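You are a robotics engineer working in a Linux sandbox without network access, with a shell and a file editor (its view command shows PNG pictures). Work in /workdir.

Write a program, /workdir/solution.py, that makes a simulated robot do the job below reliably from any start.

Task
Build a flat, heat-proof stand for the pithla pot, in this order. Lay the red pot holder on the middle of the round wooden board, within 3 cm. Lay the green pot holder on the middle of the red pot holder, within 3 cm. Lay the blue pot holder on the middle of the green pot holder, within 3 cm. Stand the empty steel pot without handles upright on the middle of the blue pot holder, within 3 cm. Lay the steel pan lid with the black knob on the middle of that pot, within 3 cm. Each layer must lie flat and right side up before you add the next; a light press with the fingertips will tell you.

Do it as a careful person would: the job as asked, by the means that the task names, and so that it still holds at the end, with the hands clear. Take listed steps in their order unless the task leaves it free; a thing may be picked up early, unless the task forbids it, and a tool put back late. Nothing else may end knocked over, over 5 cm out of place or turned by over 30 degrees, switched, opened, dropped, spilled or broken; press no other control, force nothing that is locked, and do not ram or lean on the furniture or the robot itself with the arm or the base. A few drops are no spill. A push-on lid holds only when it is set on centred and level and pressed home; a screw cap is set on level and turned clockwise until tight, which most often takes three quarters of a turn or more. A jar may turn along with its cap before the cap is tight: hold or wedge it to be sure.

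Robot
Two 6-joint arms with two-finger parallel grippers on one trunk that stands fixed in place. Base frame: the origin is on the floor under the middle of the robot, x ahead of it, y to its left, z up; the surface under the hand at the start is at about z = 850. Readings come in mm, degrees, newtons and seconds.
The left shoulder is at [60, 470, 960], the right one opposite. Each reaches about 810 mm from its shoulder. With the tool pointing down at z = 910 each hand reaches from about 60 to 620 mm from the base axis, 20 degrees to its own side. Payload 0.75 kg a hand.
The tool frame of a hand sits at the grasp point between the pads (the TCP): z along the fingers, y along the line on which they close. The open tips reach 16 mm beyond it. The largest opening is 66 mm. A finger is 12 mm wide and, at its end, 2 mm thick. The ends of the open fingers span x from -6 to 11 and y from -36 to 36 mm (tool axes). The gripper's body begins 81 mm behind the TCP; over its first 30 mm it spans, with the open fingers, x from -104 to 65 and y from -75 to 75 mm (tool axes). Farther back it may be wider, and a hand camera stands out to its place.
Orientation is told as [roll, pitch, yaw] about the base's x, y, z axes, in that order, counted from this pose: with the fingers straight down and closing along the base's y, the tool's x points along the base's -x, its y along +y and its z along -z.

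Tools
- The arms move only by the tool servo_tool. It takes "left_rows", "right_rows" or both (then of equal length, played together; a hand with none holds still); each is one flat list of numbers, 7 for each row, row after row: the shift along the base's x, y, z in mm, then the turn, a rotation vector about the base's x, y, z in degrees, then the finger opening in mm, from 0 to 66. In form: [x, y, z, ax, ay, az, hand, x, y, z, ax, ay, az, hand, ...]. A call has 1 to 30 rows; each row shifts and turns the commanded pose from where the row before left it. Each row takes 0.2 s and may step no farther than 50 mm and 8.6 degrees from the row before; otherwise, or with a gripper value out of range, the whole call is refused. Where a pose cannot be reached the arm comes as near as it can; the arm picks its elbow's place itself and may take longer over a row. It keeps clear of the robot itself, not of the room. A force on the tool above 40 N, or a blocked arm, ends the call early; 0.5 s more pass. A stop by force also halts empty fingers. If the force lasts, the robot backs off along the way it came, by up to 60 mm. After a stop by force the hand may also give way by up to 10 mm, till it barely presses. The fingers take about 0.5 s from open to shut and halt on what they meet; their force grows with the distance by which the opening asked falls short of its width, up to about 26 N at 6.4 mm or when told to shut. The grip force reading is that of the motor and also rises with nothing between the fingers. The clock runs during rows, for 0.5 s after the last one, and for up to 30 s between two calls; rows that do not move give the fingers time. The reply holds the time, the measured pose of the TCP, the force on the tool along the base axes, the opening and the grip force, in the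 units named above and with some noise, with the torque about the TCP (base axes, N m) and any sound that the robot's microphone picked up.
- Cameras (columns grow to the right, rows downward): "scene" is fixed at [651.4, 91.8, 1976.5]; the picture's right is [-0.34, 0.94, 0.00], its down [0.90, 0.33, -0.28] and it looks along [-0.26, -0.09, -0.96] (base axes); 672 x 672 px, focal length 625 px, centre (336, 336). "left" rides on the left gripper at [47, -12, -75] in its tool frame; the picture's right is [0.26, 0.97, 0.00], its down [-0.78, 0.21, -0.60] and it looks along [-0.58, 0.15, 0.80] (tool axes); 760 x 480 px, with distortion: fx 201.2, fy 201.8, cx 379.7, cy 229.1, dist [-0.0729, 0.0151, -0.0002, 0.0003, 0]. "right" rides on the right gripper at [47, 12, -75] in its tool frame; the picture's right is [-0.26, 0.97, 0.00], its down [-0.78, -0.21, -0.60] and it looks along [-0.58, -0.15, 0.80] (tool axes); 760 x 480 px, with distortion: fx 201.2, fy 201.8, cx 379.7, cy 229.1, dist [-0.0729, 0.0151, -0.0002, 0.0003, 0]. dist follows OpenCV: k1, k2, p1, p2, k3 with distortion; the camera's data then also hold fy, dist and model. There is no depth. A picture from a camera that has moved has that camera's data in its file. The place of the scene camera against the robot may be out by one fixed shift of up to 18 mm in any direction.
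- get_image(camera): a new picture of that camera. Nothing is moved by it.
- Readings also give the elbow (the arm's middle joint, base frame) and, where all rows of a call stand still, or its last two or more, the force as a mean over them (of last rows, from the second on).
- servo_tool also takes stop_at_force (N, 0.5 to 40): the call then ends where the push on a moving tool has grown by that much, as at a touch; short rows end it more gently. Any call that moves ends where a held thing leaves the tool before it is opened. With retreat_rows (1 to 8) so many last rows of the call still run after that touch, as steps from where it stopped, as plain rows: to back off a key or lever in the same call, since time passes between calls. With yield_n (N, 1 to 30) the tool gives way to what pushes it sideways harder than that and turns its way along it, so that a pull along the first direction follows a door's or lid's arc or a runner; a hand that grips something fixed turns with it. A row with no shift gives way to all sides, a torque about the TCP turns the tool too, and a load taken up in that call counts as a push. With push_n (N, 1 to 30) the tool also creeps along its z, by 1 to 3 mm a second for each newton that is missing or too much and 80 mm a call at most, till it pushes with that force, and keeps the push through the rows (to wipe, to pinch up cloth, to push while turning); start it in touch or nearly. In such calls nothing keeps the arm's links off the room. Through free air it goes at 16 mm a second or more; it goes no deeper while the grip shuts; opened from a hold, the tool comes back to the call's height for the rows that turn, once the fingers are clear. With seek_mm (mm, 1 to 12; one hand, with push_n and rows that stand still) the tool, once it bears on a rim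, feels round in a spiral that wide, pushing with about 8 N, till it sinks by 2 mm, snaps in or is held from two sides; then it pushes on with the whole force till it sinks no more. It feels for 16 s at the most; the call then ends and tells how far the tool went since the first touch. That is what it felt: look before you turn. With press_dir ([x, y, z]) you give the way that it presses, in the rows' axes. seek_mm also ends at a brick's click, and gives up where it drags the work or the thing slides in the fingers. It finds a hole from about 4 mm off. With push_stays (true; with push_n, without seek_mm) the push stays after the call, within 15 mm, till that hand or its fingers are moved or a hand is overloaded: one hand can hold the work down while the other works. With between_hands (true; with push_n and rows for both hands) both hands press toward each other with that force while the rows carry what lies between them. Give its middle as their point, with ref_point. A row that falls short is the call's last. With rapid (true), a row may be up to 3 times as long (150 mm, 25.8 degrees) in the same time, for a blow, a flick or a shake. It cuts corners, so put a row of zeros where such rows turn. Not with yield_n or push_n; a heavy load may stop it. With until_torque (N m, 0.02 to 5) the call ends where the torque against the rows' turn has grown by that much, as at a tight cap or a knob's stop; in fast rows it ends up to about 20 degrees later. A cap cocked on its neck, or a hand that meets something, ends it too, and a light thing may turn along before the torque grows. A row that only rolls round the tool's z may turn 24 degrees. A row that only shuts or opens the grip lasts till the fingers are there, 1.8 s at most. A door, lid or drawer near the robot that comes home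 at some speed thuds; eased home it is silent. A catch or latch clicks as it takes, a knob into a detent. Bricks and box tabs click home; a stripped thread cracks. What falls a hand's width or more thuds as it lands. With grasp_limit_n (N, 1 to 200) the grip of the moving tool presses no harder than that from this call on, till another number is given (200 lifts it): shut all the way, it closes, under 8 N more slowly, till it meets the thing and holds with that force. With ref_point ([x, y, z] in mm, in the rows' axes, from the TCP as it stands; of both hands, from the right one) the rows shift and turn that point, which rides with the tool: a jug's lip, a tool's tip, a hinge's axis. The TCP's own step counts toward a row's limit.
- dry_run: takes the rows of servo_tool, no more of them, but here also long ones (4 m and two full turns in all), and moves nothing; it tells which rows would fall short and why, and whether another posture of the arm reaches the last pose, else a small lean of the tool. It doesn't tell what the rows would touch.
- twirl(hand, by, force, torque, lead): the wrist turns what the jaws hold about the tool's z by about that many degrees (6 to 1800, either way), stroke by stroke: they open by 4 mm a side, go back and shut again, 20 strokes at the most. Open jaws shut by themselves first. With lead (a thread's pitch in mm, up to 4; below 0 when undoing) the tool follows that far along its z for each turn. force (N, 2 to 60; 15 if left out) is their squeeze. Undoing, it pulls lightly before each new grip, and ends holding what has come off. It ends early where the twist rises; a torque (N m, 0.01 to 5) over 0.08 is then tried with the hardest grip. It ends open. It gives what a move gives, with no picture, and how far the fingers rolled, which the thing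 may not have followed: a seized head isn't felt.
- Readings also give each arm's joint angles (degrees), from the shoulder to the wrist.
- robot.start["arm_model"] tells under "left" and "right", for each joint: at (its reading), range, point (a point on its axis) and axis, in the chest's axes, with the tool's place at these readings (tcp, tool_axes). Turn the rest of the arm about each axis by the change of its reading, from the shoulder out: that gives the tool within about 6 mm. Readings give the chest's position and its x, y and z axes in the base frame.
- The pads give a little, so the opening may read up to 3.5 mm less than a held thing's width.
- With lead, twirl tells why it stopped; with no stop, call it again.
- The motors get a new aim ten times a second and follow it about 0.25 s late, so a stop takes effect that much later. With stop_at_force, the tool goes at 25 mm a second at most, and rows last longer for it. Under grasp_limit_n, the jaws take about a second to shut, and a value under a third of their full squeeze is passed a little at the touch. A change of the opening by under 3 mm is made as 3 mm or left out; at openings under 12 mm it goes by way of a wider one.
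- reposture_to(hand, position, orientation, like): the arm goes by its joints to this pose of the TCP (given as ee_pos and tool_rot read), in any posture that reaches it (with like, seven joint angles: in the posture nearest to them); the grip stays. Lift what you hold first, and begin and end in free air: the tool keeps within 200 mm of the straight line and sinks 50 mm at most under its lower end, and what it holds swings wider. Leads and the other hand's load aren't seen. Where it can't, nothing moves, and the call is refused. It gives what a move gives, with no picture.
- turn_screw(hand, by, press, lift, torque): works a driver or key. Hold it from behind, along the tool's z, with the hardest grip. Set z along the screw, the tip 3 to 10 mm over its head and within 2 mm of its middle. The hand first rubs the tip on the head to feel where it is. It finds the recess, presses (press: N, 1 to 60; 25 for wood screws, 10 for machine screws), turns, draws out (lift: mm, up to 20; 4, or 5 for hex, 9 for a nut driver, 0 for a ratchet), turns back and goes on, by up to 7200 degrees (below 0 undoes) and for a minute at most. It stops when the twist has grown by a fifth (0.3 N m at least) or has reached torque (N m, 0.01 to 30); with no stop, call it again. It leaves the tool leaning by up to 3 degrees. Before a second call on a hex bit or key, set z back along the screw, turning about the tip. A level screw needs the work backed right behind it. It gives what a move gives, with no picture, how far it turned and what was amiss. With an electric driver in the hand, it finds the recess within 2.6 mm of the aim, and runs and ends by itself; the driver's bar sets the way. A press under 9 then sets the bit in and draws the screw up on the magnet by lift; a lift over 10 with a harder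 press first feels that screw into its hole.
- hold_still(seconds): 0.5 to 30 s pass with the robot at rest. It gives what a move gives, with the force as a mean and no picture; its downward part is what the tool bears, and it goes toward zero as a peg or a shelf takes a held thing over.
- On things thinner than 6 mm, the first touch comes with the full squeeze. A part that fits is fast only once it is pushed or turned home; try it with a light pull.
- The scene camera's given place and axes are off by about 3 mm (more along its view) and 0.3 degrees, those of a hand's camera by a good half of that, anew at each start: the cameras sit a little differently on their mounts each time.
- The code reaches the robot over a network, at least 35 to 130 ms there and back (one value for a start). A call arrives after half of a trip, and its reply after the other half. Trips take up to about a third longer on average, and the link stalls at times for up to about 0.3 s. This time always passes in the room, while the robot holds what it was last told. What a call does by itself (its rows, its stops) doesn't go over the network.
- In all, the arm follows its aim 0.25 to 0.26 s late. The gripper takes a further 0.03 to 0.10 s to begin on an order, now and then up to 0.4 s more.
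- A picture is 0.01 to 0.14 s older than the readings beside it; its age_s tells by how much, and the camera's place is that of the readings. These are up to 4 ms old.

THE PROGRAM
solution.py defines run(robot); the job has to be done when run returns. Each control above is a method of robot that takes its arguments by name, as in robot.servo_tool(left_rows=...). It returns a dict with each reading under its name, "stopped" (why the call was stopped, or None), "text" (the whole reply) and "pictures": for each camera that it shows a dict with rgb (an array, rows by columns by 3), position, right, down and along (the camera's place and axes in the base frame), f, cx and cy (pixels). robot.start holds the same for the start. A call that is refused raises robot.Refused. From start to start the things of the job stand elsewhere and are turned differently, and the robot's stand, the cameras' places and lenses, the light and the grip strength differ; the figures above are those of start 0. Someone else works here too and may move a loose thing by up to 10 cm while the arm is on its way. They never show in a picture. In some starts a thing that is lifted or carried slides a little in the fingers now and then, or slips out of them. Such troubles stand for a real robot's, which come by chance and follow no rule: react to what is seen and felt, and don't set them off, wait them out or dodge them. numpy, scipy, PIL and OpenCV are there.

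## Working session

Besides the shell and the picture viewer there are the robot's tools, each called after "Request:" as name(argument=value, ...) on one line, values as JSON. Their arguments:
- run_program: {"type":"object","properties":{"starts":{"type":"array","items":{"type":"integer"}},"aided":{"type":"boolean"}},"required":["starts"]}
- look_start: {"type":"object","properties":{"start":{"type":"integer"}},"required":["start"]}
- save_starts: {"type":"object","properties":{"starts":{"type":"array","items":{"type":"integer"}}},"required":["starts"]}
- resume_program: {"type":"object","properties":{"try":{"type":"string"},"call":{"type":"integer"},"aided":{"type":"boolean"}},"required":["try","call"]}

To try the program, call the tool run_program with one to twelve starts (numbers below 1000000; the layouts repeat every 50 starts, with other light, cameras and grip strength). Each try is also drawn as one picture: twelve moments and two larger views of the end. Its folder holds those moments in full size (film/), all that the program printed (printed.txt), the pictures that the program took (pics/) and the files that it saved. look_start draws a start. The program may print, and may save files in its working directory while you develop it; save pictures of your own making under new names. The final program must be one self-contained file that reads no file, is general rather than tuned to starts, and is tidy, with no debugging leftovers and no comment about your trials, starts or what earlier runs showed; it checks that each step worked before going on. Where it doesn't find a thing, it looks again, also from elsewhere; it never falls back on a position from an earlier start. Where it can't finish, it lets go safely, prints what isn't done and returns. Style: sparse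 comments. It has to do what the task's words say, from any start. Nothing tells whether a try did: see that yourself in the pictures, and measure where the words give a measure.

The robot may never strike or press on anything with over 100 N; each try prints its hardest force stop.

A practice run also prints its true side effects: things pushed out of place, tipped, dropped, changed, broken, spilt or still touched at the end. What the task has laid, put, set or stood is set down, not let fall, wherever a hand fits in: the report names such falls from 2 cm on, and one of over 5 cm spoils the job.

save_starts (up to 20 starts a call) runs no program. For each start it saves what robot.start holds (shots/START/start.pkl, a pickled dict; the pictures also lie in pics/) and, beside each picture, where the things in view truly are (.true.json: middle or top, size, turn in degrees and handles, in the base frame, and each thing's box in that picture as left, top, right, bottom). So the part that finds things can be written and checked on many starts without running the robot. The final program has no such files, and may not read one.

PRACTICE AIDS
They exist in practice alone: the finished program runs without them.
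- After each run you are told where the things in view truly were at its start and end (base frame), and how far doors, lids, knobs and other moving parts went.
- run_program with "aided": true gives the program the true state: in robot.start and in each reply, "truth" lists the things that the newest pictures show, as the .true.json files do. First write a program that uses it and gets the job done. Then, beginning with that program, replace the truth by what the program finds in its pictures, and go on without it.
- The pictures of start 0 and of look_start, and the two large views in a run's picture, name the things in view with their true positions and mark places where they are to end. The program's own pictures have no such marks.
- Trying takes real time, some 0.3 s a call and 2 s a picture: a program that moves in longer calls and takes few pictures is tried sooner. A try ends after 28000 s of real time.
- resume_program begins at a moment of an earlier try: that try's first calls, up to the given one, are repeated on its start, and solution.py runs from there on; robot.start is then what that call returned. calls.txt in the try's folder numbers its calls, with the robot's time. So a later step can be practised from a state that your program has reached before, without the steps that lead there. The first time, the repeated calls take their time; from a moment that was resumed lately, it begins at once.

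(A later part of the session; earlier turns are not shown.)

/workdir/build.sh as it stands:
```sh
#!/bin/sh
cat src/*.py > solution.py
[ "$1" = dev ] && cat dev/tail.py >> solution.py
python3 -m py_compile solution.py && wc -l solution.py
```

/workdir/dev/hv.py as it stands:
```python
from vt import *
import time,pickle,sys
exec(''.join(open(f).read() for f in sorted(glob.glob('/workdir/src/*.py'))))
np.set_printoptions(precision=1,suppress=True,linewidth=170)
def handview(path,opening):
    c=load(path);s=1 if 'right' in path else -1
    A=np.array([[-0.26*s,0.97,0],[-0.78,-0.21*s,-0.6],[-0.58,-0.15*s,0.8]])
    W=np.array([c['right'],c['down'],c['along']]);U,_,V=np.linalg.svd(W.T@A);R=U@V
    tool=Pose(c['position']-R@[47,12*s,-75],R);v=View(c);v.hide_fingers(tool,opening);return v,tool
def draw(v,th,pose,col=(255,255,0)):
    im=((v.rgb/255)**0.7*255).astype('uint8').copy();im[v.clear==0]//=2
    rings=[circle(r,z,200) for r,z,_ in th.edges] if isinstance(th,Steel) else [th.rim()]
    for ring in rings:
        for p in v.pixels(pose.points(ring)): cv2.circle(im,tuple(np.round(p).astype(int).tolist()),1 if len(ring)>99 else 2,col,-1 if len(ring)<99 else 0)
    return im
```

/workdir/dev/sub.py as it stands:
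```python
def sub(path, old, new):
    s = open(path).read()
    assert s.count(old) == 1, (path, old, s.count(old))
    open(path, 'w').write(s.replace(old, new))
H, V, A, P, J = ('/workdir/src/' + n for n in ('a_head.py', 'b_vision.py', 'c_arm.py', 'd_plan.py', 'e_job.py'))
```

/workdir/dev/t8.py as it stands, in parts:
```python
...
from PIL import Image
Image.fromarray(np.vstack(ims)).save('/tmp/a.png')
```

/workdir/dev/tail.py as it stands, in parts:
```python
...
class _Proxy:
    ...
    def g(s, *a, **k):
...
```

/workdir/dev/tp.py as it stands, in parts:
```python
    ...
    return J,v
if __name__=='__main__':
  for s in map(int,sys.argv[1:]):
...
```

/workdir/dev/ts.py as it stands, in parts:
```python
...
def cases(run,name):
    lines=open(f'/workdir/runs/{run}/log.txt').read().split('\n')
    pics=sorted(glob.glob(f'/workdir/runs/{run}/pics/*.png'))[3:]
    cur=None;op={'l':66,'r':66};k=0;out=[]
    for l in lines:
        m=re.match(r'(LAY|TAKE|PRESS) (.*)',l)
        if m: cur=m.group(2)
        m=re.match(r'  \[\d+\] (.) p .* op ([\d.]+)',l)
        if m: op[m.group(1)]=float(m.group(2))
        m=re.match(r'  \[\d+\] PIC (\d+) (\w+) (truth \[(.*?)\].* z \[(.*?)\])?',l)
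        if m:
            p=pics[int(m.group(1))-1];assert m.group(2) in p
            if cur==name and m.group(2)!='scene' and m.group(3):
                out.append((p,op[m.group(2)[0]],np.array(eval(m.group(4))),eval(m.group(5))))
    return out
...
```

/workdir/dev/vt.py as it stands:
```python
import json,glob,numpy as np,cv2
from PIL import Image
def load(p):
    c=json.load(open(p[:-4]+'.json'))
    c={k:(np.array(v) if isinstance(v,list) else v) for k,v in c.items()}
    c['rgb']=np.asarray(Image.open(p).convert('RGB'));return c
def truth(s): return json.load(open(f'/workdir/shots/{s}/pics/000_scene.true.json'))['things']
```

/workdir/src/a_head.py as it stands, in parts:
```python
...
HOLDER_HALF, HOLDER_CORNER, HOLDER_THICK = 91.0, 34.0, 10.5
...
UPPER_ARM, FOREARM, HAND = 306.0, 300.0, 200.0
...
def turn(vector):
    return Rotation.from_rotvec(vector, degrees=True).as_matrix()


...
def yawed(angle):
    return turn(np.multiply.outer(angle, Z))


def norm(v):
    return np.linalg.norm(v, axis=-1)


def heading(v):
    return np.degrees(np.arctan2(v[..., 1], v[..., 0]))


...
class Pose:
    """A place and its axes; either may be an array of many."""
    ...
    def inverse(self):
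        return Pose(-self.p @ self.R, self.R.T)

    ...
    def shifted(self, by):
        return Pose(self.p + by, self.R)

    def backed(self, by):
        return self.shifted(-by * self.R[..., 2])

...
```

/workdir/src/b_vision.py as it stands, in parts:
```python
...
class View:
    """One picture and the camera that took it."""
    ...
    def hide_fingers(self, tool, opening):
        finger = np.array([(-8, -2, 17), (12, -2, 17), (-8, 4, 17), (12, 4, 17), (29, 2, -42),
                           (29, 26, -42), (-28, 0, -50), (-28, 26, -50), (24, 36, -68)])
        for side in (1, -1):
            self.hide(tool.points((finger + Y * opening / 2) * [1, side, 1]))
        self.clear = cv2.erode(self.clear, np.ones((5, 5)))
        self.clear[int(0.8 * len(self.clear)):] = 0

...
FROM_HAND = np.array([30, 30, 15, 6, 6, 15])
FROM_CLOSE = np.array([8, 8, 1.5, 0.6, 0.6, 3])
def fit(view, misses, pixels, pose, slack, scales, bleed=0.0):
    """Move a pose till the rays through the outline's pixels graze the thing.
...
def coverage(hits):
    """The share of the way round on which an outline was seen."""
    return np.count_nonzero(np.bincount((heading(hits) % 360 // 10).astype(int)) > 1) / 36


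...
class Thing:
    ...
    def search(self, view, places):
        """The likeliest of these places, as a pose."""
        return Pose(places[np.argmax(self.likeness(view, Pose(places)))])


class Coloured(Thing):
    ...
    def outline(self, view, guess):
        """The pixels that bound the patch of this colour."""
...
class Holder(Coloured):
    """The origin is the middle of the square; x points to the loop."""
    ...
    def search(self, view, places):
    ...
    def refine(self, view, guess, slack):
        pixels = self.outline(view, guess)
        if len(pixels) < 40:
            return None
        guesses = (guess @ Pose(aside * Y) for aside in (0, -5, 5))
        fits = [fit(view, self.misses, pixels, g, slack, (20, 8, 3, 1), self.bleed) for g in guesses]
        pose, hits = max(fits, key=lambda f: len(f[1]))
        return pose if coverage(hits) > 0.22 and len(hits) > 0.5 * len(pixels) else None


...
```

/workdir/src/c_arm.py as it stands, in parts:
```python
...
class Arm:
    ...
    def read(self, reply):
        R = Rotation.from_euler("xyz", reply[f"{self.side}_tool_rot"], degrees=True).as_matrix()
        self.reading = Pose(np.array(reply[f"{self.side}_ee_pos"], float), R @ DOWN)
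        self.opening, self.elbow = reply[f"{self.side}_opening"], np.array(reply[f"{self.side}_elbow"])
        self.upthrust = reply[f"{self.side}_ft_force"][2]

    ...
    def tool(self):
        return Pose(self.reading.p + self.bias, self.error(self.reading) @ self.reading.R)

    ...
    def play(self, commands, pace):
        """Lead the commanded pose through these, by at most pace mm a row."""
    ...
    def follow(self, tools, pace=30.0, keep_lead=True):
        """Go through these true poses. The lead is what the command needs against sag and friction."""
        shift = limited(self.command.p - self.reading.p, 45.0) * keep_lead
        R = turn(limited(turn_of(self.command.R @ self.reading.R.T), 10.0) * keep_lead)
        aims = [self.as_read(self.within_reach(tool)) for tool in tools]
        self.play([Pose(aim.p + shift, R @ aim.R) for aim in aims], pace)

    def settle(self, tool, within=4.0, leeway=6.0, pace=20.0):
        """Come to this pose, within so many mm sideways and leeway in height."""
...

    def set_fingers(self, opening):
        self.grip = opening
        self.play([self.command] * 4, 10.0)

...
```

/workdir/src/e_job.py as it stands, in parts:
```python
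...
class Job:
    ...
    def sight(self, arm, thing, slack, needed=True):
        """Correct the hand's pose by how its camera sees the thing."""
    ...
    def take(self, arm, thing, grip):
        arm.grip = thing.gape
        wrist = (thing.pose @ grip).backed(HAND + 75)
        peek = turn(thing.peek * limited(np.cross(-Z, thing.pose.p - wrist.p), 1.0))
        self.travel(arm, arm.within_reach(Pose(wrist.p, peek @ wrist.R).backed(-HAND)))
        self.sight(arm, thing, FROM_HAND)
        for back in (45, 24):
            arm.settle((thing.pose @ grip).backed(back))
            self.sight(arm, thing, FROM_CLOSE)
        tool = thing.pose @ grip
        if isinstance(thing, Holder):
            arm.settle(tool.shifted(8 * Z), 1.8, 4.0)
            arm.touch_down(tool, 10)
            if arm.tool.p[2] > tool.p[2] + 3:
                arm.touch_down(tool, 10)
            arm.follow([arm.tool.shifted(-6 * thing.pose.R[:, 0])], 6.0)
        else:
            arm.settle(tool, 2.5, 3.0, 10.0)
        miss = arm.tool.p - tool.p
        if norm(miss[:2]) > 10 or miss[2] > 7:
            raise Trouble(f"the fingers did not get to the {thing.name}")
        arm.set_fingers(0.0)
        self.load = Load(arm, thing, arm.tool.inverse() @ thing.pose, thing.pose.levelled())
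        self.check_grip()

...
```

```bash
cd /workdir/dev && cat > st6.py <<'EOF'
import re,glob,sys,numpy as np
np.set_printoptions(precision=1,suppress=True,linewidth=170)
for f in sorted(sum([glob.glob(f'/workdir/runs/{p}*/log.txt') for p in sys.argv[1:]],[])):
    L=open(f).read().split('\n');take=False;R=[]
    for l in L:
        if '=> choose' in l: ch=' '.join(l.split()[2:4]+l.split()[-12:-4])[:60];ch=re.sub(r'cost \d+ ','',l[12:62])
        if l.startswith('TAKE'): take='holder' in l;R=[]
        m=re.match(r'\s+\[(\d+)\] ([lr]) p \[(.*?)\] lead \[(.*?)\] \[(.*?)\] op (\S+) f \[(.*?)\]',l)
        if m and take:
            R.append((np.array(m[3].split(),float),np.array(m[4].split(),float),float(m[6]),np.array(m[7].split(),float)))
            if R[-1][2]<36:
                d=R[-2][0]-R[-3][0];print(f.split('/')[-2],ch[:36],'| slide',f'{np.hypot(*d[:2]):4.1f} dz {d[2]:4.1f} leadz {R[-3][1][2]:5.1f} fz {R[-2][3][2]:5.1f} close dz {R[-1][0][2]-R[-2][0][2]:4.1f} op',R[-1][2]);take=False
EOF
python3 st6.py 015; ls ../runs/015_start38/pics | sed -n '57,64p'
```

```text
015_start11 red p left lean 0 camx -1.0 stack [3 | slide  1.4 dz  0.2 leadz  -2.2 fz   5.2 close dz -0.1 op 17.3
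015_start11 green right lean 0 camx -1.0 relay [ | slide  0.9 dz  0.1 leadz   0.6 fz   7.2 close dz  0.0 op 17.0
015_start11 green left lean 0 camx -1.0 stack [3 | slide  3.4 dz  0.1 leadz   2.5 fz  -0.8 close dz -0.2 op 17.3
015_start11 blue  right lean 0 camx -1.0 relay [ | slide  0.4 dz  0.2 leadz  -7.8 fz   7.7 close dz  0.0 op 17.3
015_start11 blue  left lean 0 camx 1.0 stack [37 | slide  0.1 dz  0.0 leadz   0.2 fz   4.3 close dz -0.1 op 17.0
015_start14 red p left lean 0 camx -1.0 stack [4 | slide  1.7 dz  0.4 leadz  -3.8 fz   4.6 close dz -0.5 op 17.1
015_start14 green right lean 15 camx 1.0 stack [ | slide  3.8 dz  0.4 leadz  -2.1 fz  -0.6 close dz  0.0 op 17.1
015_start14 green right lean 15 camx -1.0 stack  | slide  1.8 dz  0.0 leadz  -5.2 fz   2.7 close dz  0.0 op 17.1
015_start14 blue  right lean 0 camx 1.0 relay [  | slide  1.5 dz -0.1 leadz  -6.2 fz   4.9 close dz  0.0 op 17.1
015_start14 blue  right lean 15 camx 1.0 stack [ | slide  0.4 dz -0.1 leadz  -5.4 fz   5.6 close dz  0.4 op 17.1
015_start15 red p left lean 0 camx 1.0 stack [37 | slide  0.4 dz  0.0 leadz  -8.4 fz   7.2 close dz  0.0 op 17.3
015_start15 green right lean 0 camx -1.0 relay [ | slide  1.0 dz  0.1 leadz  -2.0 fz   5.0 close dz -0.7 op 17.6
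015_start15 green left lean 0 camx 1.0 stack [36 | slide  3.1 dz -0.1 leadz  -2.8 fz   0.5 close dz  0.0 op 17.3
015_start15 blue  right lean 15 camx 1.0 stack [ | slide  0.1 dz -0.1 leadz  -5.9 fz  11.1 close dz  0.2 op 17.3
015_start17 red p left lean 0 camx -1.0 stack [3 | slide  3.4 dz  0.5 leadz  -4.5 fz  -0.9 close dz -0.2 op 17.2
015_start17 green right lean 0 camx 1.0 stack [3 | slide  0.8 dz  0.3 leadz  -0.9 fz   4.3 close dz -0.2 op 17.2
015_start17 blue  right lean 0 camx -1.0 relay [ | slide  2.5 dz  0.0 leadz  -2.9 fz   3.8 close dz  0.1 op 17.2
015_start17 blue  right lean 15 camx -1.0 stack  | slide  0.8 dz  0.3 leadz  -2.0 fz   5.1 close dz -0.2 op 17.2
015_start18 red p left lean 0 camx -1.0 stack [3 | slide  0.5 dz  0.3 leadz  -5.4 fz   9.2 close dz -0.7 op 17.2
015_start18 green right lean 0 camx -1.0 relay [ | slide  1.6 dz -1.0 leadz  -1.7 fz   8.4 close dz  0.0 op 17.2
015_start18 green left lean 0 camx -1.0 stack [3 | slide  4.4 dz  0.1 leadz  -0.6 fz   0.0 close dz  0.4 op 17.0
015_start18 blue  right lean 0 camx -1.0 relay [ | slide  0.9 dz  0.1 leadz  -6.6 fz   5.1 close dz -0.2 op 17.2
015_start18 blue  left lean 0 camx -1.0 stack [3 | slide  5.4 dz  4.1 leadz   1.0 fz  -1.1 close dz  0.1 op 17.0
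015_start19 red p left lean 0 camx -1.0 stack [3 | slide  0.4 dz  0.1 leadz  -7.3 fz   5.5 close dz  0.2 op 17.2
015_start19 green right lean 0 camx 1.0 stack [3 | slide  1.2 dz -0.1 leadz  -2.0 fz   6.3 close dz  0.0 op 17.0
015_start19 blue  right lean 0 camx -1.0 stack [ | slide  0.2 dz  0.0 leadz  -5.3 fz   9.4 close dz -0.1 op 17.2
015_start20 red p left lean 0 camx -1.0 stack [4 | slide  0.3 dz  0.1 leadz  -3.4 fz   5.8 close dz  0.0 op 17.4
015_start20 green right lean 0 camx -1.0 relay [ | slide  0.1 dz -0.1 leadz   1.2 fz   6.8 close dz  0.0 op 17.4
015_start20 green left lean 0 camx 1.0 stack [43 | slide  4.5 dz  1.3 leadz  -0.0 fz  -2.1 close dz  0.4 op 17.4
015_start20 blue  right lean 15 camx 1.0 relay [ | slide  1.2 dz -2.3 leadz  -7.9 fz   1.9 close dz  0.5 op 14.5
015_start20 blue  left lean 0 camx 1.0 stack [43 | slide  3.9 dz  2.3 leadz   1.8 fz  -1.7 close dz  1.3 op 17.4
015_start22 red p left lean 0 camx -1.0 stack [3 | slide  0.6 dz  0.0 leadz  -8.1 fz   8.2 close dz  0.0 op 17.2
015_start22 green right lean 15 camx 1.0 stack [ | slide  5.1 dz  1.0 leadz  -3.4 fz   0.0 close dz  0.3 op 17.2
015_start22 blue  right lean 15 camx -1.0 stack  | slide  0.2 dz -0.1 leadz  -4.8 fz   4.7 close dz -0.1 op 17.2
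015_start24 red p left lean 0 camx -1.0 stack [3 | slide  3.3 dz  0.1 leadz  -3.6 fz   1.0 close dz  0.1 op 17.1
015_start24 green right lean 15 camx -1.0 stack  | slide  0.2 dz  0.1 leadz  -6.5 fz   7.3 close dz -0.2 op 17.1
015_start24 blue  right lean 15 camx -1.0 stack  | slide  1.5 dz -0.1 leadz  -4.1 fz   5.8 close dz  0.1 op 17.1
015_start31 red p left lean 0 camx 1.0 stack [37 | slide  0.4 dz -0.1 leadz  -6.7 fz   9.1 close dz -0.1 op 17.2
015_start31 green right lean 0 camx 1.0 relay [  | slide  0.6 dz  0.0 leadz  -1.6 fz   7.8 close dz  0.2 op 17.2
015_start31 green left lean 0 camx 1.0 stack [36 | slide  3.6 dz  0.2 leadz  -3.7 fz   2.2 close dz -0.1 op 17.2
015_start31 blue  right lean 0 camx -1.0 relay [ | slide  1.1 dz -0.1 leadz  -6.7 fz   5.5 close dz  0.2 op 17.2
015_start31 blue  left lean 0 camx 1.0 stack [37 | slide  2.8 dz  0.1 leadz  -2.2 fz  -0.7 close dz  0.2 op 17.2
015_start38 red p left lean 0 camx 1.0 stack [37 | slide  1.6 dz  0.3 leadz  -5.6 fz   3.6 close dz -0.1 op 17.1
015_start38 green right lean 0 camx -1.0 relay [ | slide  0.9 dz -0.1 leadz  -0.7 fz   6.2 close dz -0.4 op 17.1
015_start38 green left lean 0 camx 1.0 stack [36 | slide  3.6 dz -0.1 leadz  -1.3 fz  -0.5 close dz  0.0 op 17.1
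015_start38 blue  right lean 0 camx 1.0 relay [  | slide  0.9 dz  0.0 leadz  -5.9 fz   5.8 close dz -0.2 op 17.1
015_start38 blue  left lean 0 camx 1.0 stack [36 | slide  5.5 dz  0.3 leadz  -0.7 fz  -0.6 close dz  0.2 op 17.1
015_start8 red p left lean 0 camx 1.0 stack [42 | slide  0.4 dz  0.1 leadz  -7.0 fz   1.3 close dz  0.1 op 0.0
015_start8 red p left lean 0 camx 1.0 stack [42 | slide  0.2 dz  0.1 leadz  -7.4 fz   6.0 close dz  0.0 op 17.4
015_start8 green right lean 15 camx 1.0 stack [ | slide  4.0 dz -3.3 leadz  13.6 fz  -1.4 close dz -0.1 op 17.4
015_start8 blue  right lean 30 camx -0.9 stack  | slide  0.1 dz -0.2 leadz  -8.0 fz  12.9 close dz -0.2 op 17.4
161_scene.json
161_scene.png
181_scene.json
181_scene.png
201_scene.json
201_scene.png
203_right.json
203_right.png
```

```bash
cd /workdir && awk '/choose red/{c++} c>=1' runs/015_start8/log.txt | cut -c1-200 | head -68; cat runs/015_start8/calls.txt | sed -n 20,48p | cut -c1-120; ls runs/015_start8/pics | head -24
```

```text
  => choose red p left cost 1 lean 0 camx 1.0 stack [422.4 123.1 878. ]
TAKE red pot holder
  [21] l p [327.3 388.9 955.4] lead [  2.3   0.9 -11.4] [1.1 0.6 0.6] op 44.4 f [ 1.2 -1.7  6.2] [311.4  58.4 -29.8] 
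SIGHT red pot holder
  [22] PIC 3 left truth [388.0, 393.0, 856.0] yaw 99.0 tilt 0 z [850.0, 862.0]
  => sight None bias [-1.7  2.2 -2.8] twist [-1.3 -3.2  0.6]
  [23] l p [301.5 384.5 914.2] lead [ -2.2  -1.3 -11.7] [1.1 1.2 0. ] op 44.4 f [2.2 0.7 3.9] [306.8  62.2 -30.2] 
  [24] l p [297.1 382.2 912.8] lead [ -2.4  -1.1 -10.3] [ 1.1  0.9 -0.4] op 44.4 f [ 2.9 -0.3  4.5] [305.6  62.7 -30.2] 
SIGHT red pot holder
  [25] PIC 4 left truth [387.0, 450.0, 856.0] yaw 99.0 tilt 0 z [850.0, 862.0]
  => sight None bias [-6.3 -4.1 -3.2] twist [-1.8 -2.9  0.1]
  [26] l p [298.2 387.2 893.8] lead [  0.9   0.3 -10.9] [ 1.1  0.6 -0. ] op 44.4 f [ 1.7 -1.9  6.2] [295.1  58.2 -29.8] 
SIGHT red pot holder
  [27] PIC 5 left truth [387.0, 450.0, 856.0] yaw 99.0 tilt 0 z [850.0, 862.0]
  => sight None bias [-4.1 -9.1 -3.2] twist [-2.1 -2.9 -0. ]
  [28] l p [299.3 393.5 877.7] lead [  1.    0.5 -11.3] [0.9 0.5 0.2] op 44.4 f [ 2.2 -2.1  6.8] [286.7  54.4 -29.7] 
  [29] l p [299.9 394.  876. ] lead [  0.4   0.  -11.1] [0.9 0.5 0.2] op 44.4 f [ 1.4 -1.1  6.6] [286.4  54.  -29.6] 
  [30] l p [299.7 394.  874.1] lead [  0.3  -0.1 -10.7] [ 0.9  0.5 -0. ] op 44.4 f [2.2 0.  7.9] [285.5  53.5 -29.8] 
  [31] l p [300.3 393.7 872. ] lead [ -0.4   0.  -10.1] [ 0.9  0.5 -0. ] op 44.4 f [3.1 0.2 7.5] [285.2  53.1 -29.9] 
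  [32] l p [299.2 394.  870.4] lead [  0.2  -0.3 -10. ] [ 0.9  0.5 -0.1] op 44.4 f [2.5 0.  7. ] [283.6  52.7 -30. ] 
  [33] l p [299.7 393.7 868. ] lead [-0.2 -0.2 -9.1] [ 0.9  0.5 -0.1] op 44.4 f [2.4 0.  6.3] [283.2  52.2 -30.1] 
  [34] l p [299.8 393.8 866.8] lead [-0.5 -0.3 -9.4] [ 0.9  0.6 -0. ] op 44.4 f [ 2.8 -0.5  7. ] [282.5  51.8 -30.1] 
  [35] l p [299.9 393.7 866.5] lead [ -0.8  -0.2 -10.6] [ 1.   0.6 -0. ] op 44.1 f [ 3.8  0.6 13.7] [282.4  51.7 -29.9] 
  [36] l p [299.7 393.9 866.6] lead [-0.6 -0.4 -7. ] [ 0.9  0.6 -0.1] op 44.4 f [3.1 1.  0.7] [282.3  51.7 -30.1] 
  [37] l p [299.7 394.3 866.7] lead [ 5.3  0.1 -7.1] [0.8 0.1 0.3] op 44.7 f [-13.7   1.7   1.3] [283.6  52.2 -29.6] 
  [38] l p [300.6 395.5 866.8] lead [ 4.4 -1.1 -7.2] [0.9 0.1 0.2] op 0.0 f [-9.3  2.1  1.5] [284.2  52.3 -29.2] 
TROUBLE take the red pot holder is not in the fingers
TROUBLE lay the red pot holder is not in the fingers
RECOVER
LET_GO
  [39] l p [300.4 398.8 867. ] lead [ 4.6 -4.4 -7.4] [ 0.2 -0.2  0.4] op 43.2 f [-10.9   7.1   6.1] [284.6  52.8 -29.2] 
  [40] l p [296.7 399.4 936.8] lead [ 4.6 -1.8  0.2] [ 0.3 -0.9 -0.1] op 44.1 f [-1.  -0.8 -8.9] [316.4  69.  -27.8] 
SURVEY
  [41] l p [ 122.9  262.6 1078.4] lead [ 1.2 -3.5 -5.2] [ 0.3 -1.1 -0.6] op 44.1 f [-1.   9.6 -9.2] [390.7  96.9   0.5] 
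  [42] PIC 6 scene truth [387.0, 450.0, 856.0] yaw 99.0 tilt 0 z [850.0, 862.0]
  => survey rou[416.9 121.7 861. ]0 red[395.  457.5 856. ]-171 gre[ 392.5 -190.6  856. ]90 blu[ 366.4 -425.1  856. ]93 ste[ 646.9 -167.5  938. ]1 pan[640.5 344.9 851. ]0 off [336.5 648.1 236.1 380.9 5
LAY red pot holder
CHOOSE red pot holder
  => choose red p left cost 1 lean 0 camx 1.0 stack [422.4 123.2 878. ]
TAKE red pot holder
  [43] l p [329.8 457.1 953.1] lead [ 2.3 -0.8 -5.8] [0.8 0.  0.6] op 44.1 f [-7.1 -0.3  0.6] [311.   60.9 -15.3] 
SIGHT red pot holder
  [44] PIC 7 left truth [387.0, 450.0, 856.0] yaw 99.0 tilt 0 z [850.0, 862.0]
  => sight None bias [-0.7  4.2 -3.1] twist [-1.4 -3.3  0.6]
  [45] l p [298.  438.4 918.7] lead [ -1.3  -1.5 -10.4] [ 0.7  1.3 -0.1] op 44.1 f [2.3 2.  3.8] [294.   62.8 -18.5] 
SIGHT red pot holder
  [46] PIC 8 left truth [387.0, 450.0, 856.0] yaw 99.0 tilt 0 z [850.0, 862.0]
  => sight None bias [ 0.7  4.2 -2.9] twist [-1.4 -3.   1. ]
  [47] l p [291.3 437.4 893.2] lead [  0.4  -1.2 -10.7] [ 0.6  0.7 -0.5] op 44.1 f [1.4 0.4 7.4] [279.8  58.4 -18.1] 
SIGHT red pot holder
  [48] PIC 9 left truth [387.0, 450.0, 856.0] yaw 99.0 tilt 0 z [850.0, 862.0]
  => sight None bias [ 1.   4.5 -2.4] twist [-1.4 -2.8  1.1]
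  [49] l p [292.9 436.4 876.7] lead [  0.2  -0.2 -11. ] [ 0.8  0.5 -0. ] op 44.1 f [ 0.8 -1.8  7.3] [272.   53.9 -17.1] 
  [50] l p [292.9 436.7 874.7] lead [  0.   -0.  -10.5] [0.9 0.5 0.1] op 44.1 f [ 1.8 -0.9  6.9] [271.   53.4 -16.8] 
  [51] l p [292.5 437.1 873.3] lead [  0.3  -0.1 -10.6] [0.9 0.6 0.1] op 44.1 f [ 2.2 -1.5  8. ] [269.7  53.  -16.8] 
  [52] l p [293.  437.3 871.2] lead [ -0.1  -0.2 -10. ] [0.9 0.5 0.1] op 44.1 f [ 1.8 -0.1  7. ] [269.6  52.6 -16.7] 
  [53] l p [293.  437.4 869.8] lead [ -0.2  -0.2 -10.1] [0.9 0.5 0.1] op 44.1 f [ 2.6 -1.4  7.2] [269.   52.2 -16.7] 
  [54] l p [292.3 437.5 867.6] lead [ 0.3 -0.3 -9.4] [0.9 0.5 0.1] op 44.1 f [2.2 0.1 7.1] [267.4  51.7 -16.7] 
  [55] l p [292.8 437.2 866.5] lead [ 0.  -0.1 -9.8] [0.9 0.6 0.1] op 44.1 f [ 1.8  0.6 11.5] [267.2  51.3 -16.8] 
  [56] l p [292.9 437.3 866.5] lead [ -0.1  -0.1 -11.3] [0.9 0.6 0.1] op 44.1 f [-0.4 -2.7 14.3] [267.3  51.3 -16.8] 
  [57] l p [293.  437.4 866.4] lead [ -0.2  -0.2 -12.7] [0.9 0.6 0.1] op 44.1 f [ 2.5 -0.9 20.5] [267.3  51.3 -16.8] 
  [58] l p [292.8 437.4 866.4] lead [-0.  -0.2 -7.4] [0.9 0.6 0.1] op 43.8 f [3.7 0.4 0.7] [267.1  51.3 -16.8] 
  [59] l p [292.8 437.6 866.5] lead [ 5.9  0.5 -7.5] [0.8 0.2 0.1] op 43.8 f [-13.8  -1.6   6. ] [268.7  51.8 -16.7] 
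  [60] l p [293.  440.3 866.5] lead [ 5.7 -2.2 -7.5] [ 0.7 -0.  -0.1] op 17.4 f [-13.9   2.6   7.5] [269.2  52.1 -16.3] 
  [61] l p [292.5 439.8 894.2] lead [ 6.2 -1.7 -0.2] [ 0.4 -1.2 -0.2] op 17.4 f [ -0.8   0.9 -11.2] [284.6  59.8 -16.2] 
MEASURE_HOLD
  [62] PIC 10 left truth [386.0, 450.0, 882.0] yaw 98.0 tilt 1 z [874.0, 890.0]
  => measure_hold hold [-101.9   -2.1    6.6] lean [ 0.1  1.2 -0. ] pose [394.3 457.1 881.5] op 17.4
20 27.9 s get_image
21 32.8 s servo_tool
22 32.9 s get_image
23 34.2 s servo_tool
24 35.0 s servo_tool
25 35.1 s get_image
26 36.1 s servo_tool
27 36.2 s get_image
28 37.1 s servo_tool
29 37.9 s servo_tool
30 38.6 s servo_tool
31 39.4 s servo_tool
32 40.2 s servo_tool
33 41.0 s servo_tool
34 41.8 s servo_tool
35 42.6 s servo_tool
36 43.4 s servo_tool
37 44.3 s servo_tool
38 45.9 s servo_tool
39 47.5 s servo_tool
40 49.3 s servo_tool
41 52.7 s servo_tool
42 52.8 s get_image
43 57.8 s servo_tool
44 57.8 s get_image
45 59.1 s servo_tool
46 59.2 s get_image
47 60.3 s servo_tool
48 60.4 s get_image
000_left.json
000_left.png
000_right.json
000_right.png
000_scene.json
000_scene.png
004_scene.json
004_scene.png
024_scene.json
024_scene.png
026_left.json
026_left.png
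030_left.json
030_left.png
032_left.json
032_left.png
050_scene.json
050_scene.png
052_left.json
052_left.png
055_left.json
055_left.png
057_left.json
057_left.png
```

```bash
cd /workdir/dev && cat > th4.py <<'EOF'
from hv import *
import re,os
from PIL import Image
def cases(run):
    L=open(run+'/log.txt').read().split('\n');pics=sorted(p for p in glob.glob(run+'/pics/*.png') if not os.path.basename(p).startswith('000'))
    k=0;bias={'l':np.zeros(3),'r':np.zeros(3)};tw={'l':np.zeros(3),'r':np.zeros(3)};surv=None;name=None;n=0
    for i,l in enumerate(L):
        if l.startswith('TAKE'): n=0
        if '=> survey' in l: surv={m[0]:(np.array(m[1].split(),float),float(m[2])) for m in re.findall(r'(\w{3})\[(.*?)\](-?\d+)',l)}
        m=re.match(r'\s+\[\d+\] PIC (\d+) (left|right)',l)
        if m and L[i-1].startswith('SIGHT'):
            s=m[2][0];name=L[i-1].split()[1][:3];n+=1
            if 'holder' in L[i-1]: yield pics[int(m[1])-1],name,surv[name],s,bias[s].copy(),tw[s].copy(),n,L[i+1]
            r=re.search(r'bias \[(.*?)\] twist \[(.*?)\]',L[i+1])
            if r: bias[s],tw[s]=np.array(r[1].split(),float),np.array(r[2].split(),float)
class Fk: pass
if __name__=='__main__':
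  ims=[]
  for run in sorted(sum([glob.glob(f'/workdir/runs/{p}*') for p in sys.argv[1:]],[])):
    for path,name,(p,yaw),s,b,t,n,res in cases(run):
        v0,rd=handview(path,44)
        sh=np.array([60,470*(1 if s=='l' else -1),960.]);E=turn(yawed(heading(rd.backed(HAND).p-sh))@t);tool=Pose(rd.p+b,E@rd.R)
        v=View(load(path),tool@rd.inverse());v.hide_fingers(tool,44)
        th=Holder(name,'rgb'.index(name[0]));g=Pose(p,yawed(yaw));px=th.outline(v,g)
        if len(px)<40: print(path,'few');continue
        sl=FROM_HAND if n==1 else FROM_CLOSE
        fits=[fit(v,th.misses,px,g@Pose(a*Y),sl,(20,8,3,1),th.bleed) for a in (0,-5,5)]
        pose,hits=max(fits,key=lambda f:len(f[1]))
        loop=(hits[:,0]>HOLDER_HALF+6).sum()
        print(path[14:],name,n,f'cov {coverage(hits):.2f} share {len(hits)/len(px):.2f} n {len(px)} loop {loop} shift {norm(pose.p-g.p):.1f}','TROUBLE' if 'TROUBLE' in res else '',flush=True)
        if len(hits)/len(px)<0.7 or 'TROUBLE' in res or loop<15:
            im=draw(v,th,pose)
            for c,r in np.round(px).astype(int): im[r,c]=(255,0,255)
            cv2.putText(im,path[14:],(10,470),0,0.7,(255,255,255),2);ims.append(im)
  if ims:
    ims+=[ims[0]*0]*(len(ims)%2);Image.fromarray(np.vstack([np.hstack(ims[i:i+2]) for i in range(0,min(len(ims),8),2)])).save('/tmp/a.png')
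EOF
python3 th4.py 015 > /tmp/th4.txt; wc -l /tmp/th4.txt; sort -k7 -n /tmp/th4.txt | head -14; echo; sort -k11 -n /tmp/th4.txt | head -14; echo; sort -k5 -n /tmp/th4.txt | head -6
```

```text
159 /tmp/th4.txt
015_start18/pics/030_left.png red 2 cov 0.31 share 0.66 n 365 loop 10 shift 34.2 
015_start8/pics/030_left.png red 2 cov 0.28 share 0.71 n 128 loop 0 shift 9.0 
015_start8/pics/032_left.png red 3 cov 0.25 share 0.83 n 129 loop 0 shift 5.9 
015_start38/pics/207_right.png blu 3 cov 0.17 share 0.87 n 161 loop 87 shift 1.8 TROUBLE
015_start24/pics/101_right.png gre 3 cov 0.47 share 0.93 n 551 loop 91 shift 0.3 
015_start18/pics/033_left.png red 3 cov 0.39 share 0.94 n 416 loop 53 shift 24.6 
015_start38/pics/217_right.png blu 3 cov 0.31 share 0.94 n 214 loop 73 shift 1.9 
015_start11/pics/154_left.png gre 1 cov 0.50 share 0.95 n 377 loop 58 shift 8.6 
015_start11/pics/222_right.png blu 3 cov 0.42 share 0.95 n 517 loop 61 shift 0.8 
015_start15/pics/117_right.png gre 2 cov 0.47 share 0.95 n 396 loop 0 shift 3.6 
015_start15/pics/119_right.png gre 3 cov 0.42 share 0.95 n 431 loop 0 shift 0.8 
015_start20/pics/201_right.png blu 3 cov 0.28 share 0.95 n 196 loop 85 shift 1.6 
015_start24/pics/098_right.png gre 2 cov 0.47 share 0.95 n 490 loop 79 shift 3.4 
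015_start11/pics/161_left.png gre 3 cov 0.42 share 0.96 n 448 loop 0 shift 0.8 

015_start11/pics/158_left.png gre 2 cov 0.44 share 0.98 n 404 loop 0 shift 1.4 
015_start11/pics/161_left.png gre 3 cov 0.42 share 0.96 n 448 loop 0 shift 0.8 
015_start15/pics/117_right.png gre 2 cov 0.47 share 0.95 n 396 loop 0 shift 3.6 
015_start15/pics/119_right.png gre 3 cov 0.42 share 0.95 n 431 loop 0 shift 0.8 
015_start18/pics/157_left.png gre 1 cov 0.50 share 0.98 n 306 loop 0 shift 42.0 
015_start18/pics/160_left.png gre 2 cov 0.44 share 0.97 n 410 loop 0 shift 2.2 
015_start18/pics/163_left.png gre 3 cov 0.42 share 0.96 n 447 loop 0 shift 1.0 
015_start8/pics/030_left.png red 2 cov 0.28 share 0.71 n 128 loop 0 shift 9.0 
015_start8/pics/032_left.png red 3 cov 0.25 share 0.83 n 129 loop 0 shift 5.9 
015_start18/pics/030_left.png red 2 cov 0.31 share 0.66 n 365 loop 10 shift 34.2 
015_start17/pics/164_right.png blu 1 cov 0.53 share 1.00 n 328 loop 32 shift 17.1 
015_start11/pics/218_right.png blu 1 cov 0.50 share 0.97 n 357 loop 40 shift 5.5 
015_start20/pics/088_right.png gre 1 cov 0.47 share 1.00 n 346 loop 44 shift 17.8 
015_start18/pics/229_right.png blu 1 cov 0.53 share 0.99 n 351 loop 49 shift 2.7 

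015_start38/pics/207_right.png blu 3 cov 0.17 share 0.87 n 161 loop 87 shift 1.8 TROUBLE
015_start8/pics/032_left.png red 3 cov 0.25 share 0.83 n 129 loop 0 shift 5.9 
015_start14/pics/236_right.png blu 3 cov 0.28 share 0.98 n 195 loop 79 shift 1.9 
015_start15/pics/218_right.png blu 3 cov 0.28 share 1.00 n 190 loop 77 shift 1.6 
015_start17/pics/102_right.png gre 3 cov 0.28 share 1.00 n 222 loop 86 shift 1.6 
015_start20/pics/201_right.png blu 3 cov 0.28 share 0.95 n 196 loop 85 shift 1.6 
```

View /tmp/a.png

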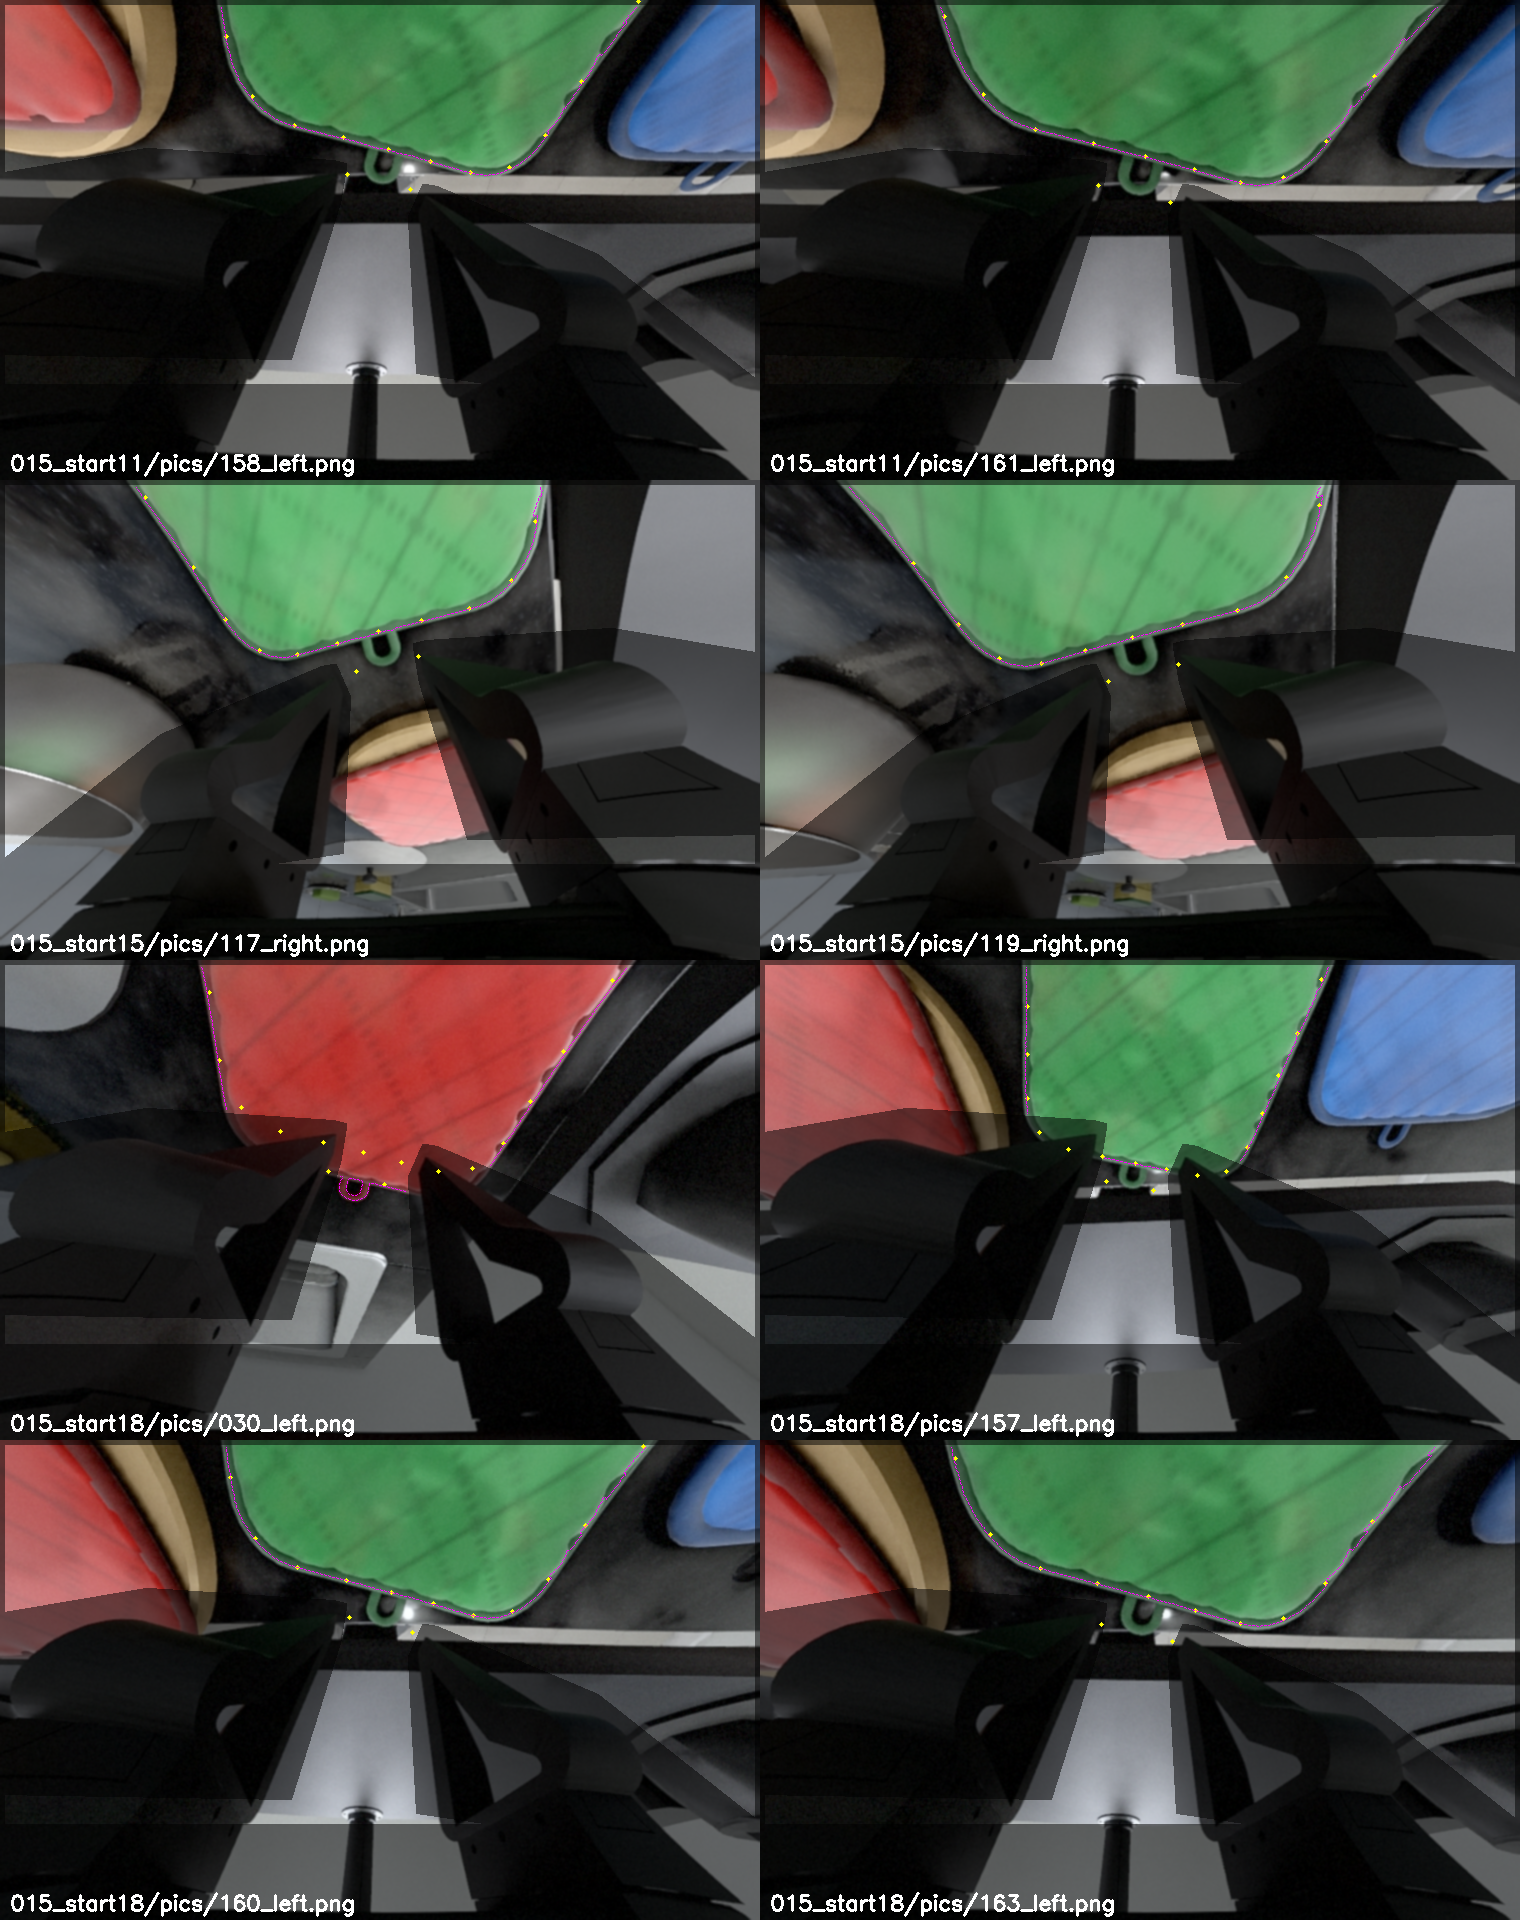

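```bash
cd /workdir/dev && python3 - <<'EOF'
from sub import *
sub(V, '''        return pose if coverage(hits) > 0.22 and len(hits) > 0.5 * len(pixels) else None
''', '''        agreeing = len(hits) / len(pixels)
        return pose if agreeing > max(0.5, 1.02 - coverage(hits)) and coverage(hits) > 0.15 else None
''')
sub(A, '''    def set_fingers(self, opening):''', '''    def slide(self, way):
        """Shift the hand a few mm that way along what it touches, without lifting off."""
        start = self.reading.p
        for _ in range(3):
            lifting = max(self.command.p[2] - self.reading.p[2] + 2, 0)
            self.play([self.command.shifted(4 * way - lifting * Z)], 6.0)
            if (self.reading.p - start) @ way > 2.5:
                return

    def set_fingers(self, opening):''')
sub(J, "arm.follow([arm.tool.shifted(-6 * thing.pose.R[:, 0])], 6.0)", "arm.slide(-thing.pose.R[:, 0])")
sub(J, '''        for back in (45, 24):
            arm.settle((thing.pose @ grip).backed(back))
            self.sight(arm, thing, FROM_CLOSE)
''', '''        for back in (45, 24, 24, 24):
            arm.settle((thing.pose @ grip).backed(back))
            expected = thing.pose.inverse() @ arm.tool
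            self.sight(arm, thing, FROM_CLOSE)
            if back < 45 and norm((thing.pose @ expected).p - arm.tool.p) < 4:
                break
''')
sub(J, "if norm(miss[:2]) > 10 or miss[2] > 7:", "if norm(miss[:2]) > 11 or miss[2] > 7:")
EOF
cd .. && ./build.sh dev; awk '/choose pan/{c++} c>=1' runs/015_start20/log.txt | cut -c1-190 | grep -v "\] [lr] p" | head -90
```

```text
1163 solution.py
  => choose pan l left cost 4 lean 20 camx -0.7 stack [425.1  73.5 992.5]
TAKE pan lid
SIGHT pan lid
  [329] PIC 57 left truth [590.0, 340.0, 870.0] yaw -90.0 tilt 0 z [850.0, 889.0]
  => sight None bias [ 4.1 -5.5 -3.1] twist [ 3.9  1.3 -1. ]
SIGHT pan lid
  [331] PIC 58 left truth [590.0, 340.0, 870.0] yaw -90.0 tilt 0 z [850.0, 889.0]
  => sight None bias [ 3.1 -5.9 -3.7] twist [ 3.8  1.1 -0.9]
SIGHT pan lid
  [333] PIC 59 left truth [590.0, 340.0, 870.0] yaw -90.0 tilt 0 z [850.0, 889.0]
  => sight None bias [ 1.8 -5.3 -3.7] twist [ 3.8  0.8 -0.9]
MEASURE_HOLD
  [338] PIC 60 left truth [594.0, 342.0, 896.0] yaw -90.0 tilt 1 z [873.0, 919.0]
  => measure_hold hold [15.7  2.5 39.2] lean [ 0.1  0.6 -0. ] pose [600.9 339.2 877.5] op 31.0
  [339] PIC 61 scene truth [594.0, 342.0, 896.0] yaw -90.0 tilt 1 z [874.0, 919.0]
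CARRY
TROUBLE carry the left arm was stopped: stopped in row 5 (left hand): the held thing left the tool; the commanded pose is now the measured one
TROUBLE lay the left arm was stopped: stopped in row 5 (left hand): the held thing left the tool; the commanded pose is now the measured one
RECOVER
LET_GO
SURVEY
  [344] PIC 62 scene truth [590.0, 336.0, 870.0] yaw -90.0 tilt 0 z [850.0, 889.0]
  => survey rou[436.7  87.6 861. ]-0 red[430.8  81.8 878. ]75 gre[432.6  79.7 888.5]105 blu[436.7  79.6 899. ]135 ste[425.1  73.5 991.5]12 pan[598.4 333.6 851. ]3 off [  8.2   4.6   4.1  14.
LAY pan lid
CHOOSE pan lid
  => choose pan l left cost 4 lean 20 camx -0.7 stack [425.1  73.5 992.5]
TAKE pan lid
SIGHT pan lid
  [346] PIC 63 left truth [590.0, 336.0, 870.0] yaw -90.0 tilt 0 z [850.0, 889.0]
  => sight None bias [ 3.6 -5.2 -3.5] twist [ 3.9  1.2 -0.8]
SIGHT pan lid
  [348] PIC 64 left truth [590.0, 336.0, 870.0] yaw -90.0 tilt 0 z [850.0, 889.0]
  => sight None bias [ 3.9 -5.9 -3.5] twist [ 3.8  1.4 -0.8]
SIGHT pan lid
  [350] PIC 65 left truth [590.0, 336.0, 870.0] yaw -90.0 tilt 0 z [850.0, 889.0]
  => sight None bias [ 3.4 -6.8 -3.4] twist [ 4.   1.3 -0.7]
MEASURE_HOLD
  [357] PIC 66 left truth [594.0, 340.0, 903.0] yaw -90.0 tilt 1 z [882.0, 925.0]
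  => measure_hold hold [13.2  2.3 37.8] lean [ 0.8 -0.3  0. ] pose [601.3 336.5 884.9] op 31.0
  [358] PIC 67 scene truth [594.0, 340.0, 904.0] yaw -90.0 tilt 1 z [883.0, 925.0]
CARRY
MEASURE_HOLD
  [361] PIC 68 left truth [417.0, 83.0, 1106.0] yaw -90.0 tilt 1 z [1082.0, 1130.0]
  => measure_hold hold [14.9  1.  37.5] lean [-0.9 -2.8  0. ] pose [ 418.4   75.1 1086.9] op 31.0
ALIGN
  [363] PIC 69 scene truth [424.0, 81.0, 1043.0] yaw -91.0 tilt 1 z [1019.0, 1066.0]
  => align bias [ 7.  -2.  -3.4]
SET_DOWN
LET_GO
SURVEY
  [378] PIC 70 scene truth [417.0, 80.0, 1010.0] yaw -92.0 tilt 3 z [981.0, 1039.0]
  => survey rou[436.7  87.6 861. ]-0 red[430.8  81.8 878. ]75 gre[432.6  79.7 888.5]105 blu[436.7  79.6 899. ]135 ste[425.1  73.5 991.5]12 pan[423.2  77.2 992.5]-19 off [ 8.2  4.6  4.1 14.6 
PRESS pan lid
SIGHT pan lid
  [380] PIC 71 left truth [417.0, 80.0, 1010.0] yaw -92.0 tilt 3 z [981.0, 1039.0]
  => sight None bias [12.5  4.  -0.4] twist [ 0.7  1.9 -2.6]
  => press pan l felt 1060.1 top 1030
LAY pan lid
CHOOSE pan lid
  => choose pan l left cost 1 lean 20 camx -0.8 stack [425.1  73.5 992.5]
TAKE pan lid
SIGHT pan lid
  [388] PIC 72 left truth [417.0, 80.0, 1010.0] yaw -92.0 tilt 3 z [981.0, 1039.0]
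  => sight None bias [11.7  3.  -1.3] twist [ 0.9  1.7 -2.5]
SIGHT pan lid
  [390] PIC 73 left truth [417.0, 80.0, 1010.0] yaw -92.0 tilt 3 z [981.0, 1039.0]
  => sight None bias [ 9.5  1.5 -1.5] twist [ 1.1  1.6 -2.5]
SIGHT pan lid
  [392] PIC 74 left truth [417.0, 80.0, 1010.0] yaw -92.0 tilt 3 z [981.0, 1039.0]
  => sight None bias [ 7.6  0.7 -2. ] twist [ 1.1  1.5 -2.5]
MEASURE_HOLD
  [396] PIC 75 left truth [417.0, 82.0, 1038.0] yaw -92.0 tilt 3 z [1009.0, 1067.0]
  => measure_hold hold [15.2  2.3 40. ] lean [ 0.4  0.2 -0. ] pose [ 423.8   80.4 1019.3] op 31.0
  [397] PIC 76 scene truth [417.0, 82.0, 1038.0] yaw -92.0 tilt 3 z [1009.0, 1067.0]
CARRY
MEASURE_HOLD
  [399] PIC 77 left truth [419.0, 75.0, 1055.0] yaw -87.0 tilt 3 z [1026.0, 1083.0]
  => measure_hold hold [15.   2.3 40.1] lean [ 0.2  0.2 -0. ] pose [ 425.9   73.4 1036.2] op 31.0
ALIGN
  [401] PIC 78 scene truth [420.0, 73.0, 1030.0] yaw -87.0 tilt 3 z [1002.0, 1059.0]
  => align bias [ 6.5 -0.4 -2. ]
SET_DOWN
LET_GO
SURVEY
  [419] PIC 79 scene truth [418.0, 79.0, 1010.0] yaw -88.0 tilt 3 z [981.0, 1040.0]
  => survey rou[436.7  87.6 861. ]-0 red[430.8  81.8 878. ]75 gre[432.6  79.7 888.5]105 blu[436.7  79.6 899. ]135 ste[425.1  73.5 991.5]12 pan[424.8  76.5 992.5]7 off [ 8.2  4.6  4.1 14.6  3
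PRESS pan lid
SIGHT pan lid
  [421] PIC 80 left truth [418.0, 79.0, 1010.0] yaw -88.0 tilt 3 z [981.0, 1040.0]
  => sight None bias [12.8  4.7 -0. ] twist [ 0.4  1.9 -2.8]
```

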